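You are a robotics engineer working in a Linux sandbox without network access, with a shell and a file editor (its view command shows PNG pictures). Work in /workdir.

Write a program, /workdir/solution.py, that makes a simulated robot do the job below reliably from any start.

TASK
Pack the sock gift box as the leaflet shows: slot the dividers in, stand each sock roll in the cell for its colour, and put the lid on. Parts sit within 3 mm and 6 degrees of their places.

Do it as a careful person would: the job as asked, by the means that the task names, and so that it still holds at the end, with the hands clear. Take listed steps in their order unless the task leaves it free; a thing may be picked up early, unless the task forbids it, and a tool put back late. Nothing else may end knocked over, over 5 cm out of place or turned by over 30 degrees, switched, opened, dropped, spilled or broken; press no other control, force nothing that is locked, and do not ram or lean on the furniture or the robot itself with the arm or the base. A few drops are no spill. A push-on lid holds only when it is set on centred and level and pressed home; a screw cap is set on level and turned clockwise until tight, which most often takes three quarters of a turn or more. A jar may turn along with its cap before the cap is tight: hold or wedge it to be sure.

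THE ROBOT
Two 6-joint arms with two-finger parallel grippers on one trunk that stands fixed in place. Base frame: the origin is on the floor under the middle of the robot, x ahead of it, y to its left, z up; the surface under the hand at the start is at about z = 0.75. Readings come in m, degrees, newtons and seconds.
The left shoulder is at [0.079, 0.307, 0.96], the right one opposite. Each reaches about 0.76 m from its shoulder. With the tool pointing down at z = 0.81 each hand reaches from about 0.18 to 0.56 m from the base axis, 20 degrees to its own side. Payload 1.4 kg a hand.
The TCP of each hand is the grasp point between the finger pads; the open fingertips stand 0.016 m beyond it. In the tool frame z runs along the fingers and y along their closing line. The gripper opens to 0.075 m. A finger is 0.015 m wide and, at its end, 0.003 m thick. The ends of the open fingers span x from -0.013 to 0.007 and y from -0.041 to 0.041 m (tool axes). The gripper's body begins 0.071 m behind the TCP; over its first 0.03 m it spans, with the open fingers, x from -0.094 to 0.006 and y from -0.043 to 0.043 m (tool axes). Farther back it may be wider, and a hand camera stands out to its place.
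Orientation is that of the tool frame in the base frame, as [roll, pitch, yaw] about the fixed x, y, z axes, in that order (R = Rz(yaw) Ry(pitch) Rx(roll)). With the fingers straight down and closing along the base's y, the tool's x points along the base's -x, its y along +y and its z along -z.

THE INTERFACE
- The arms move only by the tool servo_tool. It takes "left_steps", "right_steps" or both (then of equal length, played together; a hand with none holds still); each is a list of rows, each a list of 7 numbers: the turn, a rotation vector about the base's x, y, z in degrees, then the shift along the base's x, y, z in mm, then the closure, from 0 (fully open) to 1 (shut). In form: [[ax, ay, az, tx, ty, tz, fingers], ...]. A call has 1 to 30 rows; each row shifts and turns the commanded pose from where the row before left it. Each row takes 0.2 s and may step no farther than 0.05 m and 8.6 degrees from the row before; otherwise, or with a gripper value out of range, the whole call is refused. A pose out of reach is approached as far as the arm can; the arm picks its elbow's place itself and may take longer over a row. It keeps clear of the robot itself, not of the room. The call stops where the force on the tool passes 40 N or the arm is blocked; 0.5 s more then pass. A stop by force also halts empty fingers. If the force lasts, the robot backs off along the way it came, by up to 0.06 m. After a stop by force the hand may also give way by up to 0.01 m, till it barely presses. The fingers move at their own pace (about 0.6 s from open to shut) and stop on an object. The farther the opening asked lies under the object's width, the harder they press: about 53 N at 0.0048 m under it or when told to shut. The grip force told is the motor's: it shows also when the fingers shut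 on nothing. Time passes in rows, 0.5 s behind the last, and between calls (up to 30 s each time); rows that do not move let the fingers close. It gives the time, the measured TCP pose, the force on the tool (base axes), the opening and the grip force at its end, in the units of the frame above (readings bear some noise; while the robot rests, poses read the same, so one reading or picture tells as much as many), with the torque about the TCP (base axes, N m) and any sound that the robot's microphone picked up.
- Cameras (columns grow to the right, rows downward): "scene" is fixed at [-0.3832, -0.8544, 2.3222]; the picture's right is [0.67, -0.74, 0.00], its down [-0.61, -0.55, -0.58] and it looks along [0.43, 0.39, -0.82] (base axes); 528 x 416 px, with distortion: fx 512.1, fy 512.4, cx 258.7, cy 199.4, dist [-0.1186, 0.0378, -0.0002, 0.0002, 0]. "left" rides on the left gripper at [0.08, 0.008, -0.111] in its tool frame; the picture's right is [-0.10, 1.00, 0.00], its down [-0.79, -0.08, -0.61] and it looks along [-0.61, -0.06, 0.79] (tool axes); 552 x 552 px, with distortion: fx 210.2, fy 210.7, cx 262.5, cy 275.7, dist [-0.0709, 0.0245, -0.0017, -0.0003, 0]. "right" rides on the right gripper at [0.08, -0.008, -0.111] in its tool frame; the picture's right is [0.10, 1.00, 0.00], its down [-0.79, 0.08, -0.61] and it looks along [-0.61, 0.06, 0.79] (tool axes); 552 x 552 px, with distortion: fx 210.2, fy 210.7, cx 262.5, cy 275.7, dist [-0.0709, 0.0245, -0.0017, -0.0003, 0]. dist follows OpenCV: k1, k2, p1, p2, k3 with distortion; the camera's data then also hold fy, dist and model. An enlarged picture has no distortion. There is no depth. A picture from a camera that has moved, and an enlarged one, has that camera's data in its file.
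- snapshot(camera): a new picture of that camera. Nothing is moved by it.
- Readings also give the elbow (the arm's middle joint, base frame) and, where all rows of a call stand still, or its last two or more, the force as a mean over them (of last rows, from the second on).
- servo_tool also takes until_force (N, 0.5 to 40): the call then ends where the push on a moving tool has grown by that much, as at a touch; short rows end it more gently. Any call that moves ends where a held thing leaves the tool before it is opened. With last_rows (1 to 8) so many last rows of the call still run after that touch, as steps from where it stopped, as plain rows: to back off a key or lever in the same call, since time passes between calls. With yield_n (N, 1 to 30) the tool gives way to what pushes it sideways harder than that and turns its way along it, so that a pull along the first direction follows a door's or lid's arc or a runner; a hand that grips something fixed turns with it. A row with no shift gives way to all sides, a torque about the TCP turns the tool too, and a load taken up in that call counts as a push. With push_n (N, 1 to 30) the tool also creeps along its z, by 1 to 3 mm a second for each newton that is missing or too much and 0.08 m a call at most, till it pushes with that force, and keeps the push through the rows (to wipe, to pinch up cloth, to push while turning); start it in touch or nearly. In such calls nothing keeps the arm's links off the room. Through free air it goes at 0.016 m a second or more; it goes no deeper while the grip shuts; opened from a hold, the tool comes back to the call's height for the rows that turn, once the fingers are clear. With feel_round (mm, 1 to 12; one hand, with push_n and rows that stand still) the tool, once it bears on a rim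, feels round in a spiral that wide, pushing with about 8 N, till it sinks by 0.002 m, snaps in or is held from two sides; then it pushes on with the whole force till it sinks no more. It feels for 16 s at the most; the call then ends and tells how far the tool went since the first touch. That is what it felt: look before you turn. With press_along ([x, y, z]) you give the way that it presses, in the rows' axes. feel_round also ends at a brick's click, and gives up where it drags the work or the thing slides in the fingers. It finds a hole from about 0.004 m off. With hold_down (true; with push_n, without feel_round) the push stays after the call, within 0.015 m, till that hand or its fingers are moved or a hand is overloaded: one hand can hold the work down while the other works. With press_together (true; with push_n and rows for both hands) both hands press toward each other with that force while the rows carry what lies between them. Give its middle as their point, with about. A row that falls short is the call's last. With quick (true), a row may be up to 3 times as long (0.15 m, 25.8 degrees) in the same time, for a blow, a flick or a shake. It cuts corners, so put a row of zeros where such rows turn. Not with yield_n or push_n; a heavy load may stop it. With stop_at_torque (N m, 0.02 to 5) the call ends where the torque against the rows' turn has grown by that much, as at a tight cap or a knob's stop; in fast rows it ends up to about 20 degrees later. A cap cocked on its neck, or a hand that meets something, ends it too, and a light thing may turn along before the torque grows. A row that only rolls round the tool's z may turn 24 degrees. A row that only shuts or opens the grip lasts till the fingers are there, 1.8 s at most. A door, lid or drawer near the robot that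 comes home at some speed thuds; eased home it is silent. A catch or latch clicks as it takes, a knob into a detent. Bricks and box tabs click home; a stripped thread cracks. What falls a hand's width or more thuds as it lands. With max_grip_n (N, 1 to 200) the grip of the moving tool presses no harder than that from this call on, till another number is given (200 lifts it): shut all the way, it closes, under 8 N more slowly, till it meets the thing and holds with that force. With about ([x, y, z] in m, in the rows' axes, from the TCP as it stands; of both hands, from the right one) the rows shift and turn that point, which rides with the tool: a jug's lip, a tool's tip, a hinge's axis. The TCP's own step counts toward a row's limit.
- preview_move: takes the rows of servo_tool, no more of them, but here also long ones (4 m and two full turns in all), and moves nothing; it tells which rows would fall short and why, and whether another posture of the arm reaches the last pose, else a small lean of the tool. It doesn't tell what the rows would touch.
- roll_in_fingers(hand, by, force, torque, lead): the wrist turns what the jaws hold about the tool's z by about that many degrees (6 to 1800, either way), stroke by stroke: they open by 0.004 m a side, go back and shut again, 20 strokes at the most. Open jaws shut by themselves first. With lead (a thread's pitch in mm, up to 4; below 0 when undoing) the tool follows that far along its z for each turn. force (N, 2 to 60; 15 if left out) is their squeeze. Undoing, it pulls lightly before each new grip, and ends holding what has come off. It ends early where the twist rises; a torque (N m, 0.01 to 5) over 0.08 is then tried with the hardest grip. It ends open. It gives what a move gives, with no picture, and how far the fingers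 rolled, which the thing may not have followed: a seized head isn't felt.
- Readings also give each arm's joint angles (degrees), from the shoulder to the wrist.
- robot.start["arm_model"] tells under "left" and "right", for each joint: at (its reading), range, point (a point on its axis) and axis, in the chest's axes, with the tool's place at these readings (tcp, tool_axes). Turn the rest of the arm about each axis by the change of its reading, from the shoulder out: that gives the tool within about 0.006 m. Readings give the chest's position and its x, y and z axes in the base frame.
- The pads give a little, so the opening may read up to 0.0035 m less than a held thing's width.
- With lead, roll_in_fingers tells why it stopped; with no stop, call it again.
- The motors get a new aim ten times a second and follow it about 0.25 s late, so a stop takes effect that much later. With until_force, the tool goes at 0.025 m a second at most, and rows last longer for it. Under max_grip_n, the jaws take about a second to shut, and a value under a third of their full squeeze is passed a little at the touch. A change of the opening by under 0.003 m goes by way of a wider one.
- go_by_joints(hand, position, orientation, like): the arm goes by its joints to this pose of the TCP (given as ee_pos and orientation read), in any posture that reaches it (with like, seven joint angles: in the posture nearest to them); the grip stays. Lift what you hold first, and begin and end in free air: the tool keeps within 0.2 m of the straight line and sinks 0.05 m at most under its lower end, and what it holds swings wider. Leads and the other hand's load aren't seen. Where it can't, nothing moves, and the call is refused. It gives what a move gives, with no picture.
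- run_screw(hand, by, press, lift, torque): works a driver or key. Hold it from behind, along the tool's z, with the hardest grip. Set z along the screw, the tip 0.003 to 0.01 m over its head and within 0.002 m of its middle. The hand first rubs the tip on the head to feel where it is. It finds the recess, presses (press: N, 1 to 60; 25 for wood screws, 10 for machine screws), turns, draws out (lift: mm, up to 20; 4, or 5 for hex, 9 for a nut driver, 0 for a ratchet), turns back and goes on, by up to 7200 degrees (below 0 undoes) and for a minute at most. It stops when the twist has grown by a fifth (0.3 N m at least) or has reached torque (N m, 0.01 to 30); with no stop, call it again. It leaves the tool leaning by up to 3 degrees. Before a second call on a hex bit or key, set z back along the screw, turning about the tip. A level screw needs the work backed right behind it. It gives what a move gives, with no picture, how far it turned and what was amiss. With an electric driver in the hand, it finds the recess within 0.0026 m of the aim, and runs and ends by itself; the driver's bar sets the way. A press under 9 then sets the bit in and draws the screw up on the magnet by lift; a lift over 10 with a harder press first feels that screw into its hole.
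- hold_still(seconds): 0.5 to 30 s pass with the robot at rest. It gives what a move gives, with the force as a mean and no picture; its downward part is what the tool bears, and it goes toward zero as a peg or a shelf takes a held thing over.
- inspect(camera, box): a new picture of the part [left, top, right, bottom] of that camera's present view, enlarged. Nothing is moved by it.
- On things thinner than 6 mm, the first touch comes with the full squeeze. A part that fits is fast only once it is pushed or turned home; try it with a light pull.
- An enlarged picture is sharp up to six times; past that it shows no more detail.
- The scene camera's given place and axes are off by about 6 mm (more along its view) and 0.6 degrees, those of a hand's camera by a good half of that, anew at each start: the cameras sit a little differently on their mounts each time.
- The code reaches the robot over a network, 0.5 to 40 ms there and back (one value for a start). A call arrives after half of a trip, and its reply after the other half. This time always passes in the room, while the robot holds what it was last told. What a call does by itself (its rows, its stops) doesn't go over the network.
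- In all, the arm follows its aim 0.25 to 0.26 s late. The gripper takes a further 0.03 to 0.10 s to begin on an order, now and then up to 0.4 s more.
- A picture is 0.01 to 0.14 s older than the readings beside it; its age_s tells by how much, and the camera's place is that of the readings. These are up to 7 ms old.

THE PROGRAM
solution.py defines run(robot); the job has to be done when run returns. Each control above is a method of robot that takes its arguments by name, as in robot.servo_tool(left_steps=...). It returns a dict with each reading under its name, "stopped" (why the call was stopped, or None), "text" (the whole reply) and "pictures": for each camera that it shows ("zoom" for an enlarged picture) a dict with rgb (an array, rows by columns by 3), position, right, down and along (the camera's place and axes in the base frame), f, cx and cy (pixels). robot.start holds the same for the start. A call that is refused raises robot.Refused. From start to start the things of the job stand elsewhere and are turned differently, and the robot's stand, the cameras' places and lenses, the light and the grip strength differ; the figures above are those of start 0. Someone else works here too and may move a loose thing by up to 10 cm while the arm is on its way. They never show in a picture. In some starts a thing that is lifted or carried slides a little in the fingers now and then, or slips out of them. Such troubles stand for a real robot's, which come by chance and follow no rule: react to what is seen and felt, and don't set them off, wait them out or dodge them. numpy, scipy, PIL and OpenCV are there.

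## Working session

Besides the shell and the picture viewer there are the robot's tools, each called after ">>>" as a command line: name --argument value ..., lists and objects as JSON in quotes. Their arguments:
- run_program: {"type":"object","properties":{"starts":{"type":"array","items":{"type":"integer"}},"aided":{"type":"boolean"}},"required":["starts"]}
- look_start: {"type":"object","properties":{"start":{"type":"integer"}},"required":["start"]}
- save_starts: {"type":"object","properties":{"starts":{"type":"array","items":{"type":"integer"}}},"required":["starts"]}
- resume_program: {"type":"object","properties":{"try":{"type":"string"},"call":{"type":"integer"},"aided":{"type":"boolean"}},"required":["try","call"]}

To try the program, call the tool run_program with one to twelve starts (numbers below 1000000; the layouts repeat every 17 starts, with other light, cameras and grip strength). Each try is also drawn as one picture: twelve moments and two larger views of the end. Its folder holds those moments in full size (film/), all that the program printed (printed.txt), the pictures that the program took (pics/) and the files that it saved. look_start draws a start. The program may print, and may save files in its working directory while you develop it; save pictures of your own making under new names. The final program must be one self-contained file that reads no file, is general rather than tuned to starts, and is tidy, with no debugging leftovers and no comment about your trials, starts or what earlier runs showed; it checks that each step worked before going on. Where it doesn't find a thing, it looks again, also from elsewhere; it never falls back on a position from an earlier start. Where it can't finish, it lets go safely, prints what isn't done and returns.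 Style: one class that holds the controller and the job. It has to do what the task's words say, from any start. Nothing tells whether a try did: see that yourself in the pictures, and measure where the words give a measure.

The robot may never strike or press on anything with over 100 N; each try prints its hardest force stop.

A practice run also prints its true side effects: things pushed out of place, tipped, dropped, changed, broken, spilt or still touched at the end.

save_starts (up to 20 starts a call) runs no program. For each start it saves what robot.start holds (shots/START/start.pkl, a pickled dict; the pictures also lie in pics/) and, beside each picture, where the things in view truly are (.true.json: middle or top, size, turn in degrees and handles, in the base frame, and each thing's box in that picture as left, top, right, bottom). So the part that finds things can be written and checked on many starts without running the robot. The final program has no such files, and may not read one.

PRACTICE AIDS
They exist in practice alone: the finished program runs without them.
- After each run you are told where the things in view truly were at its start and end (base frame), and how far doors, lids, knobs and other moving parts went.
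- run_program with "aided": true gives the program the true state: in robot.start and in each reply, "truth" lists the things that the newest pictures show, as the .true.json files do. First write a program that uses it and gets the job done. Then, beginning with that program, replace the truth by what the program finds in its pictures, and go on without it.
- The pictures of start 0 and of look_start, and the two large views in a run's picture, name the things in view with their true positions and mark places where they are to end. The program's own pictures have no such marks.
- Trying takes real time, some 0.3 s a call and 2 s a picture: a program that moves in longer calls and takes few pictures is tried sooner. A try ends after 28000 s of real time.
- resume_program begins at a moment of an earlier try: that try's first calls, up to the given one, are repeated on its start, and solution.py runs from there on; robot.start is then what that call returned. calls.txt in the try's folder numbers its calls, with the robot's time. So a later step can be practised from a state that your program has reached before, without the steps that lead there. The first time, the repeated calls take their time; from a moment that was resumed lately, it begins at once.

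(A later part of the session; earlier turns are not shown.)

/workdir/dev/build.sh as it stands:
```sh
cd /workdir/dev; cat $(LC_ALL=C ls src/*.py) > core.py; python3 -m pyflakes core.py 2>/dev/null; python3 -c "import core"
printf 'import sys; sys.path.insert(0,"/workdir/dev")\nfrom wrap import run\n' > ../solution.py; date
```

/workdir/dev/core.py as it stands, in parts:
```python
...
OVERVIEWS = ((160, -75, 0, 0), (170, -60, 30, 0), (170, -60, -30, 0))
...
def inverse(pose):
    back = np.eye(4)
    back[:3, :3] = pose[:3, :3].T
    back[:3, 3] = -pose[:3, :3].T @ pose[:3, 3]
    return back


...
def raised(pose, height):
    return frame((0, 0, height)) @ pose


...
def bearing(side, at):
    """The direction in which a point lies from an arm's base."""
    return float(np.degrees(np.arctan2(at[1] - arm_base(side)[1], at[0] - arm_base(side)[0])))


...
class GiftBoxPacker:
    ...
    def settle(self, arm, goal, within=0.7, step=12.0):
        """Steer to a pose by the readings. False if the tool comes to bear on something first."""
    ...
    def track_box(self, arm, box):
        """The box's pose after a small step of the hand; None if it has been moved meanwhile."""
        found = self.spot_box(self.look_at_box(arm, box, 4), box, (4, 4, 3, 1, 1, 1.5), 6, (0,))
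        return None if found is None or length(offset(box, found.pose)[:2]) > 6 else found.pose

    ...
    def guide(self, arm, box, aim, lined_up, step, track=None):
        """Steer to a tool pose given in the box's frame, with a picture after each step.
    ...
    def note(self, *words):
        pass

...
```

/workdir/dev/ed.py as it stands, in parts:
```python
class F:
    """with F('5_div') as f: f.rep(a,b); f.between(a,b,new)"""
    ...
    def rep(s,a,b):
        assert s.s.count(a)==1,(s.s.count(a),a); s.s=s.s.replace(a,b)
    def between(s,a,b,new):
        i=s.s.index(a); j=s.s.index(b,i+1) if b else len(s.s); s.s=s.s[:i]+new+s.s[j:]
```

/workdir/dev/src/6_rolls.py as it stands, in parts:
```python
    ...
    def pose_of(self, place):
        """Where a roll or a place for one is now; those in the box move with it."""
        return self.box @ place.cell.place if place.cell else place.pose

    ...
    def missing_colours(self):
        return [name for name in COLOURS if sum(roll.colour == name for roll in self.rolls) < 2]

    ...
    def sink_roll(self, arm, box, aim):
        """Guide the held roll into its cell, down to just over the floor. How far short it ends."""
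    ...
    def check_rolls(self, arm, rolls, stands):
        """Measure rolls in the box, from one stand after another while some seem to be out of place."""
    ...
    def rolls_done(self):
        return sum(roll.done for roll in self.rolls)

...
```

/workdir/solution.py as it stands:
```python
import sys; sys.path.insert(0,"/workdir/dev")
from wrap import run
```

```bash
cd /workdir/dev; cat src/5_div.py src/7_lid.py
```

```text
    # ---------------------------------------------------------- the dividers

    def dividers_to_try(self, size):
        """The standing dividers of a size: those already seen, then those of one new view after another."""
        views = self.surveys(self.right, self.box[:2, 3] - (0, 300))
        while True:
            for divider in sorted(self.loose_dividers, key=lambda d: -d.merit - d.whole):
                if divider.size == size:
                    self.loose_dividers = [d for d in self.loose_dividers if d is not divider]
                    yield divider
            view = next(views, None)
            if view is None:
                return
            view = masked(view, [carry(self.box, block(BOX_OUTER, 0, RIM))])
            self.loose_dividers = spot_dividers(view, upright((450, -380, TRAY), 90), (270, 330),
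                                                np.arange(-30, 31, 1.0), 30, 0.8)
            self.note("dividers", *[(d.size, d.pose[:2, 3], round(d.merit, 2), d.whole) for d in self.loose_dividers])

    def plan_divider(self, arm, divider, place):
        """The grip, and the ways round for taking and placing, that suit the arm best."""
        shift = -7.0 if divider.size == SHORT else -20.0
        plans = []
        for tilt, take, lean, put in product(range(5, 36, 5), (0, 180), (0, 2, -2, 4, -4, 7, -7), (0, 180)):
            grip = hand_frame((shift, 0, DIVIDER_HEIGHT - 3 - 0.15 * tilt), 0, tilt)
            source = divider.pose @ upright((0, 0, 0), take)
            target = place @ upright((0, 0, 0), put)
            leaned = moved(grip, np.array([0, 0, 0, lean, 0, 0]))
            slack = self.slack(arm, source @ leaned, raised(source @ leaned, 40),
                               self.box @ target @ grip, raised(self.box @ target @ grip, 55))
            merit = min(slack, 7) + 0.02 * slack - 0.08 * abs(tilt - 10) - 0.4 * abs(lean)
            plans.append(Record(merit=merit, slack=slack, size=divider.size, grip=leaned,
                                held=inverse(grip), source=source, place=target))
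        return max(plans, key=lambda plan: plan.merit)

    def take_divider(self, arm, plan):
        """Line the jaws up over a standing divider, grip it and lift it. Its pose in the hand, or None."""
        pose = plan.source
        arm.width = 30
        self.travel(arm, raised(pose @ plan.grip, 40), 100)
        for attempt in range(6):
            view = self.look(arm, carry(pose, block((plan.size / 2 + 30, 20), 30, DIVIDER_HEIGHT)), 8)
            found = spot_dividers(view, pose, 16, np.arange(-4, 4.1, 0.5), 2, 0.55)
            self.note("hover", *[(d.size, offset(pose, d.pose), round(d.merit, 2)) for d in found])
            if not found or found[0].size != plan.size:
                return None
            still = length(offset(pose, found[0].pose)[:2]) < 3
            pose = found[0].pose
            if attempt and still:
                break
            self.settle(arm, raised(pose @ plan.grip, 27), 1.5)
        if not self.settle(arm, pose @ plan.grip):
            return None
        along, _, up, _, pitch, _ = offset(inverse(plan.grip), inverse(self.tool(arm)) @ pose)
        if not self.grasp(arm, (0.8, 5), 200):
            return None
        held = plan.held @ frame((along, 0, up), (0, pitch, 0))
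        return self.held_divider(arm, plan.size, held, 0, (0.1, 0.4, 0.1, 0.05, 0.1, 0.5))

    def held_divider(self, arm, size, held, beyond, spread=(0.1, 0.04, 3, 0.05, 5, 0.04)):
        """The divider's pose in the hand, measured anew if it has slid by more than `beyond`."""
        tool = self.tool(arm)
        view = self.look(arm, carry(tool @ held, block((size / 4 + 12, 12), 0, DIVIDER_HEIGHT) - (size / 4, 0, 0)))
        found = fit_held_divider(view, size, tool @ held, spread)
        self.note("held", offset(tool @ held, found.pose), found.support, found.merit)
        if found.support > 0.4 and np.abs(offset(tool @ held, found.pose)).max() > beyond:
            held = inverse(tool) @ found.pose
        arm.load = carry(held, block((size / 2 + 2, 3.5), -2, DIVIDER_HEIGHT + 1))
        return held

    def insert_divider(self, arm, size, held, place):
        """Bring the held divider over its grooves and slide it down them. False if it was lost."""
        clear = RIM - FLOOR

        def lined_up(miss):
            along, across, _ = miss[:3] @ place[:3, :3]
            at_ends = abs(across) + abs(np.radians(miss[5])) * size / 2
            return at_ends < 1.0 and abs(along) < 1.0 and length(miss[3:5]) < 1.0 and miss[2] > -3

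        for attempt, (along, across) in enumerate(PROBES):
            box = self.reach_box(arm, raised(place, clear + 18) @ inverse(held), 100)
            if self.opening(arm) < 0.8:
                return False
            held = self.held_divider(arm, size, held, 1.4 if attempt == 1 else 4.5)
            aim = place @ frame((along, across, 0)) @ inverse(held)
            box = self.guide(arm, box, raised(aim, clear + 4), lined_up, 8.0)
            if box is not None:
                if self.slide_home(arm, box @ aim) < DIVIDER_HEIGHT / 2 - 2:
                    return True
                held = self.held_divider(arm, size, held, 4.5)
                self.play(arm, [raised(box @ place, clear + 6) @ inverse(held)], stride=5.0)
                self.wiggle(arm, 2.5)
            self.lift(arm, 20)
        raise RuntimeError("a divider would not go into its grooves")

    def check_divider(self, arm, size, place):
        """How far each end of a slotted divider stands above its place; None if it isn't in its grooves.

        A doubtful view from one side is averaged with one from the other.
        """
        tool, views = self.tool(arm), []
        sides = [moved(raised(tool, 25), np.r_[s * 85 * tool[:3, 1], 0, 0, 0]) for s in (-1, 1)]
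        for side in sorted(sides, key=lambda pose: length(pose[:2, 3] - self.box[:2, 3]) / 50
                           - min(self.slack(arm, pose), 8)):
            self.travel(arm, self.lookout(arm, *side[:2, 3], side[2, 3] - TABLE, 180 - lean_of(side),
                                          heading_of(side)), 100)
            box = self.sight_box(arm)
            box = self.view_box(arm) if box is None else box
            view = self.look(arm, carry(box @ place, block((size / 2, 10), 20, DIVIDER_HEIGHT + 10)))
            fit_from = partial(fit, view, whiteness(view), partial(divider_edges, size=size), box @ place,
                               (0.5, 0.2, 6, 0.05, 3, 0.1), (6, 4, 2))
            found = max((fit_from(box @ place @ frame((0, 0, up), (0, pitch, 0)))
                         for up, pitch in ((0, 0), *product((5, 10, 15), (-3, 0, 3)))), key=weight_of)
            self.note("seated", offset(box @ place, found.pose), found.support, found.count)
            if found.support > 0.35:
                views.append(carry(inverse(box @ place) @ found.pose, [(-size / 2, 0, 0), (size / 2, 0, 0)])[:, 2])
                if views[0].max() < 2:
                    break
        return np.mean(views, axis=0) if views else None

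    def push_down(self, arm, spot, force):
        """Press on a spot, given as a pose in the box's frame, with the shut fingertips."""
        aims = [spot @ upright((0, 0, 0), turn) @ top_grip(tilt, 0)
                for tilt in (0, 10, 20, 30) for turn in (90, -90, 45, -45, 135, -135)]
        aim = max(aims, key=lambda pose: min(self.slack(arm, self.box @ pose, raised(self.box @ pose, 40)), 6))
        arm.width = 0
        self.travel(arm, raised(self.box @ aim, 25))
        self.settle(arm, raised(self.box @ aim, 8))
        self.lower(arm, self.box @ aim)
        self.press(arm, force)
        self.lift(arm, 45)

    def seat_divider(self, arm, size, place):
        """See that a divider is down in its grooves, and press an end home that isn't."""
        for force in (8, 8, 11, 11, 14, 14):
            ends = self.check_divider(arm, size, place)
            if ends is None:
                break
            if ends.max() < 2.5:
                return
            along = (size / 2 - 27) * (1 if ends[1] > ends[0] else -1)
            self.push_down(arm, place @ frame((along, 0, DIVIDER_HEIGHT + ends.max())), force)
        raise RuntimeError("a divider doesn't sit in its grooves")

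    def slot_divider(self, size, axis, line):
        arm = self.right
        place = upright((0, line, FLOOR)) if axis == 0 else upright((line, 0, FLOOR), 90)
        for divider in islice(self.dividers_to_try(size), 14):
            plan = self.plan_divider(arm, divider, place)
            self.note("plan", plan.slack, 180 - lean_of(plan.grip), heading_of(plan.source), heading_of(plan.place))
            held = self.take_divider(arm, plan) if plan.slack > 1 else None
            if held is not None and self.insert_divider(arm, size, held, plan.place):
                self.let_go(arm, 24, 35)
                self.seat_divider(arm, size, plan.place)
                self.dividers_in.append((axis, line))
                return
            arm.load = None
        raise RuntimeError("no standing divider of the needed length could be taken")

    # --------------------------------------------------------------- the lid

    def find_lid(self, arm):
        about = self.box[:2, 3] + (200, 0) if self.lid is None else self.lid[:2, 3]
        for view in chain(self.surveys(arm, about), self.surveys(self.other(arm), about)):
            found = spot_lid(view, upright((*about, TABLE)), (15, 15, 4, 1.5, 1.5, 4), 300, range(-88, 89, 4))
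            if found is not None:
                self.lid = upright((*found[:2, 3], TABLE), heading_of(found))
                return
        raise RuntimeError("the lid wasn't found")

    def plan_lid(self, tried):
        """The arm, the grip on the bow and the way round on the box that suit best, unlike those tried."""
        plans = []
        for arm, tilt, turn, put in product(self.arms.values(), range(10, 62, 3), range(-50, 51, 10), (0, 180)):
            heading = bearing(arm.side, self.lid[:, 3]) + turn - heading_of(self.lid)
            grip = upright((0, 0, 0), heading) @ top_grip(tilt, LID_HEIGHT + 4)
            place = upright((0, 0, SHOULDER), put)
            ends = (self.lid @ grip, self.box @ place @ grip)
            ease = min(self.slack(arm, *ends, *(raised(end, 65) for end in ends)), self.camera_room(arm, *ends), 7)
            like = sum(length(offset(plan.grip, grip)[3:]) < 15 for plan in tried)
            merit = ease - 0.1 * abs(tilt - 22) - abs(turn) / 50 - 0.7 * like
            plans.append(Record(merit=merit, arm=arm, grip=grip, place=place))
        return max(plans, key=lambda plan: plan.merit)

    def take_lid(self, arm, plan):
        """Line the jaws up over the bow, grip it and lift the lid. Its pose in the hand, or None."""
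        arm.width = JAW
        planned = self.lid
        self.travel(arm, raised(self.lid @ plan.grip, 65))
        for attempt in range(6):
            view = self.look(arm, carry(self.lid, block(np.add(BOX_OUTER, 25), 0, LID_HEIGHT)))
            pose = spot_lid(view, self.lid, (8, 8, 3, 1.5, 1.5, 3), 110, range(-32, 33, 4))
            if pose is None:
                self.find_lid(arm)
                return None
            self.note("hover", offset(self.lid, pose))
            still, self.lid = length(offset(self.lid, pose)[:2]) < 3, pose
            if length(offset(planned, pose)) > 20:
                return None
            if attempt and still:
                break
            self.settle(arm, raised(pose @ plan.grip, 45), 1.5)
        if not self.settle(arm, self.lid @ plan.grip):
            return None
        held = inverse(self.tool(arm)) @ self.lid
        if not self.grasp(arm, (10, 56), 200):
            return None
        arm.load = carry(held, block(BOX_OUTER, 0, LID_HEIGHT))
        view = self.look(arm, carry(self.tool(arm), arm.load))
        pose = spot_lid(view, self.tool(arm) @ held, (4, 4, 3, 3, 3, 5), 12, range(-44, 45, 4))
        self.note("held", None if pose is None else offset(self.tool(arm) @ held, pose), self.opening(arm))
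        return held if pose is None else inverse(self.tool(arm)) @ pose

    def stand_by(self, arm):
        """Put a hand beside the box, where its camera sees under the lid. The box as it sees it."""
        side = np.sign(arm_base(arm.side)[1])
        arm.width = 0
        for _ in range(4):
            x, y = self.box[:2, 3] + (-60, side * 185)
            self.travel(arm, self.lookout(arm, max(x, 270), y, 200, 12, -side * 15), 200)
            expected, box = self.box, self.sight_box(arm)
            if box is not None and length(offset(expected, box)[:2]) < 20:
                return box
        raise RuntimeError("the box can't be seen")

    def watch_lid(self, scene, guess):
        """The lid's pose in the box's frame as the watching hand sees it, or None."""
        lid = scene.box @ guess
        solid = block(np.add(BOX_OUTER, 1), -1, LID_HEIGHT + 1)
        view = self.look(scene.arm, np.vstack([carry(scene.box, solid), carry(lid, solid)]), 12)
        carrier = self.other(scene.arm)
        view = masked(view, [carry(self.tool(carrier), part) for part in self.hand_solids(carrier)])
        lid = spot_lid(view, lid, (8, 8, 6, 4, 4, 3), 30, range(-8, 9, 2))
        if lid is None:
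            return None
        if offset(scene.box, lid)[2] > RIM:
            under = partial(fit, masked(view, [carry(lid, solid)]), white_on_blue(view), box_outline, scene.box,
                            (3, 3, 0.05, 0.05, 0.05, 1))
            box = under((3, 2))
            box = box if box.support > 0.8 else max(box, under((9, 6, 4, 3, 2)), key=weight_of)
            self.note("under", offset(scene.box, box.pose), box.support, box.count)
            if box.support < 0.5:
                return None
            scene.box = box.pose
        self.note("lid", offset(scene.box, lid))
        return inverse(scene.box) @ lid

    def put_lid(self, arm, scene, held, place):
        """Bring the held lid over the box, slide it down the rim and press it home. False if it was lost."""
        clear = RIM - SHOULDER

        def track(_arm, box):
            lid = self.watch_lid(scene, inverse(box) @ self.tool(arm) @ held)
            return None if lid is None else self.tool(arm) @ held @ inverse(lid)

        def lined_up(miss):
            return length(miss[:2]) < 0.8 and abs(miss[5]) < 0.4 and length(miss[3:5]) < 0.7 and miss[2] > -3

        for probe in PROBES:
            self.travel(arm, raised(self.box @ place, clear + 30) @ inverse(held))
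            if self.opening(arm) < 10:
                return False
            box = track(arm, self.box)
            if box is not None:
                held = inverse(self.tool(arm)) @ moved(self.tool(arm) @ held,
                                                       difference(box, self.box) * (0, 0, 0, 1, 1, 1))
                box = track(arm, self.box)
            aim = place @ frame((*probe, 0)) @ inverse(held)
            box = None if box is None else self.guide(arm, box, raised(aim, clear + 8), lined_up, 8.0, track)
            if box is None:
                self.travel(arm, raised(arm.taken_at, 80))
                scene.box = self.stand_by(scene.arm)
            elif self.slide_home(arm, box @ aim) < 8:
                self.press(arm, 8)
                return True
        raise RuntimeError("the lid would not go on")

    def seat_lid(self, arm, scene, place):
        """See that the lid is down all round, and press a corner home that isn't."""
        corners = block(np.subtract(BOX_OUTER, 10), LID_HEIGHT, LID_HEIGHT)
        for _ in range(4):
            lid = self.watch_lid(scene, place)
            if lid is None:
                break
            highest = max(carry(lid, corners), key=lambda corner: corner[2])
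            if highest[2] < SHOULDER + LID_HEIGHT + 3:
                return
            self.push_down(arm, upright(highest * (0.6, 0.6, 1)), 8)
        raise RuntimeError("the lid doesn't sit home")

    def close_box(self):
        tried = []
        for _ in range(8):
            plan = self.plan_lid(tried)
            arm = plan.arm
            self.note("plan", arm.side, plan.merit, 180 - lean_of(plan.grip), heading_of(plan.grip))
            self.park(arm)
            scene = Record(arm=self.other(arm), box=self.stand_by(self.other(arm)))
            held = self.take_lid(arm, plan)
            if held is not None and self.put_lid(arm, scene, held, plan.place):
                self.let_go(arm, JAW, 50)
                self.seat_lid(arm, scene, plan.place)
                return
            arm.load = None
            tried.append(plan)
        raise RuntimeError("the lid could not be taken")
```

```bash
cd /workdir/dev; cat > e.py <<'E'
from ed import F
with F('0_head') as f:
    f.rep("OVERVIEWS = ((160, -75, 0, 0), (170, -60, 30, 0), (170, -60, -30, 0))","OVERVIEWS = ((200, -20, 0, 0), (170, 45, 0, 0), (170, -90, 0, 0))")
    f.rep("TILTS = np.array([0, 6, 12, 17, 22, 27, 32, 36, 40, 44, 48, 52, 56, 59, 62, 64, 66, 67])\n",
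"""# How far the hand may lean when it grips a roll. Beyond FLAT its camera sinks under the box's rim.
TILTS = np.array([0, 6, 12, 17, 22, 27, 32, 36, 40, 44, 48, 52, 56, 59, 62, 64, 66, 67])
FLAT = 56
""")
with F('2_picture') as f:
    f.rep("""[:, 2].max()

    def flatten""","""[:, 2].max()
    if eye[2] < level + 3:
        return [(0.0, guess)]

    def flatten""")
with F('6_rolls') as f:
    f.rep("""                         - abs(bearing(side, self.pose_of(places[start])[:, 3])) / 80)
""","""                         - abs(bearing(side, self.pose_of(places[start])[:, 3])) / 80
                         - 8 * (TILTS > FLAT) * bool(places[end].cell))
""")
    f.rep("product((2, 0, -np.inf), ends)","product((2, 0, -5, -np.inf), ends)")
    f.rep("height = self.sink_roll(arm, box, raised(place, too_deep) @ inverse(held))","height = self.sink_roll(arm, box, raised(place, too_deep) @ inverse(held), move.tilt > FLAT)")
    f.rep("def sink_roll(self, arm, box, aim):","def sink_roll(self, arm, box, aim, blind):")
    f.between("""        box = self.guide(arm, box, raised(aim, 48), over_cell, 12.0)
""","""        self.note("stood\"""","""        box = self.guide(arm, box, raised(aim, 48), over_cell, 12.0)
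        if box is not None and blind:
            self.settle(arm, raised(box @ aim, 3))
        elif box is not None:
            self.settle(arm, raised(box @ aim, 12), 3.0)
            box = self.track_box(arm, box)
            box = None if box is None else self.guide(arm, box, raised(aim, 3), centred, 8.0)
""")
    f.rep("(None, *OVERVIEWS[:1])","(None, *OVERVIEWS)")
    f.between("""        about = self.box[:2, 3] + (0, 400)
""","""            if self.missing_colours():
                self.find_rolls""","""        about, reviews = self.box[:2, 3] + (0, 400), 0
        for _ in range(45):
            if self.rolls_done() == len(self.cells):
                reviews += 1
                if reviews > 2 or self.check_rolls(self.right, [r for r in self.rolls if r.done], OVERVIEWS):
                    return
""")
E
cat ed.py; python3 e.py; grep -n -A18 "def sink_roll" src/6_rolls.py; tail -18 src/6_rolls.py; bash build.sh; cat plansim.py
```

```text
class F:
    """with F('5_div') as f: f.rep(a,b); f.between(a,b,new)"""
    def __init__(s,n): s.p=f'/workdir/dev/src/{n}.py'
    def __enter__(s): s.s=open(s.p).read(); return s
    def __exit__(s,t,*a):
        if t is None: open(s.p,'w').write(s.s)
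    def rep(s,a,b):
        assert s.s.count(a)==1,(s.s.count(a),a); s.s=s.s.replace(a,b)
    def between(s,a,b,new):
        i=s.s.index(a); j=s.s.index(b,i+1) if b else len(s.s); s.s=s.s[:i]+new+s.s[j:]
207:    def sink_roll(self, arm, box, aim, blind):
208-        """Guide the held roll into its cell, down to just over the floor. How far short it ends."""
209-
210-        def over_cell(miss):
211-            return length(miss[:2]) < 1.8 and length(miss[3:5]) < 1.5 and miss[2] > -5
212-
213-        def centred(miss):
214-            return length(miss[:2]) < 0.6 and miss[2] > -1.5
215-
216-        box = self.guide(arm, box, raised(aim, 48), over_cell, 12.0)
217-        if box is not None and blind:
218-            self.settle(arm, raised(box @ aim, 3))
219-        elif box is not None:
220-            self.settle(arm, raised(box @ aim, 12), 3.0)
221-            box = self.track_box(arm, box)
222-            box = None if box is None else self.guide(arm, box, raised(aim, 3), centred, 8.0)
223-        self.note("stood", None if box is None else difference(self.tool(arm), box @ aim))
224-        return np.inf if box is None else difference(box @ aim, self.tool(arm))[2]
225-

    def rolls_done(self):
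        return sum(roll.done for roll in self.rolls)

    def fill_cells(self):
        about, reviews = self.box[:2, 3] + (0, 400), 0
        for _ in range(45):
            if self.rolls_done() == len(self.cells):
                reviews += 1
                if reviews > 2 or self.check_rolls(self.right, [r for r in self.rolls if r.done], OVERVIEWS):
                    return
            if self.missing_colours():
                self.find_rolls(about)
            move = self.next_move()
            about = self.pose_of(move.roll)[:2, 3]
            self.carry_roll(move)
        raise RuntimeError("the rolls don't stay in their places")

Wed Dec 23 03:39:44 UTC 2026
from tools import *
import json,copy,time
base=packer(view('011_start7',27))
def layout(k):
    T={}
    for f in glob.glob(f'/workdir/shots/{k}/pics/*.true.json'):
        d=json.load(open(f)); d=d if isinstance(d,list) else d.get('things',d)
        for t in d: T[(t['name'],tuple(t['centre']))]=t
    p=copy.deepcopy(base); p.left.errors*=0; p.right.errors*=0
    p.cells=[Record(colour=c, place=upright((x, y, FLOOR))) for row, x in zip(PATTERN, grid_lines(3)[::-1]) for c, y in zip(row, grid_lines(4)[::-1])]; p.free_spots=[]
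    b=[t for t in T.values() if t['name']=='gift box'][0]; p.box=upright((b['centre'][0]*1000,b['centre'][1]*1000,750)); p.lid=p.box@frame((205,0,0)); p.rolls=[]
    p.enter_rolls([Record(pose=upright(np.array(t['centre'])*1000-(0,0,26)),colour=t['name'].split()[0]) for t in T.values() if 'roll' in t['name']])
    return p
if __name__=='__main__':
  for k in map(int,sys.argv[1:]):
    p=layout(k); o=[]; t0=time.time()
    try:
        while not all(r.done for r in p.rolls) and len(o)<30:
            m=p.next_move(); r=m.roll
            if not r.cell: p.free_spots.append(r.pose)
            r.cell,r.pose=m.place.cell,p.pose_of(m.place); r.done=bool(r.cell) and r.cell.colour==r.colour
            o.append(f"{m.arm.side[0].upper()}{m.tilt}{r.colour[:3] if not r.done else ''}{'' if r.done else '>c' if r.cell else '>s'}({m.merit:.0f})")
    except RuntimeError as e: o.append(('FAIL',[(r.colour,r.pose[:2,3]) for r in p.rolls if not r.done]))
    l=p.plan_lid([]); print(l.arm.side[0],round(180-lean_of(l.grip)),round(l.merit,1),k,p.box[:2,3],len(p.rolls),f'{time.time()-t0:.0f}s',*o)
```

```bash
cd /workdir/dev; (python3 plansim.py 2 6 3 & python3 plansim.py 8 13 5; wait) 2>&1 | cut -c1-330
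```

```text
r 52 0.6 2 [ 490. -100.] 10 9s L27red>c(4) R22(4) L44(3) L44(3) L36(3) L36(3) R22(3) L22(4) L22(4) L36(3) L64gre>s(2) L27(3)
r 46 3.2 6 [ 490. -150.] 10 5s L27red>c(4) R22(4) L56(2) R36(3) L44(3) L44(3) L44(3) R22(3) L27(4) L27(4) L64red>s(2) L27(4)
r 52 -1.7 3 [490. -50.] 10 3s L44(3) L36(3) L36(3) L32(3) L36(3) L27(3) R22(3) L22(4) L22(4) L27(3)
r 37 5.5 8 [ 440. -150.] 10 8s R36(3) L44(3) L44(3) R22(3) R22(3) R22(3) L22(4) L22(4) L36(3) L59gre>s(2) L27(3)
r 46 3.2 13 [ 490. -150.] 10 14s R40(3) L56(2) L27(3) R27(3) R27(3) R22(3) L40(2) L27(4) L27(4) L64gre>s(-1) L22gre>s(3) R22(3)
l 37 5.5 5 [390.   0.] 10 3s L22(4) L22(4) L22(4) L22(3) L22(4) L27(4) R22(3) L22(4) L22(4) L36(3)
```

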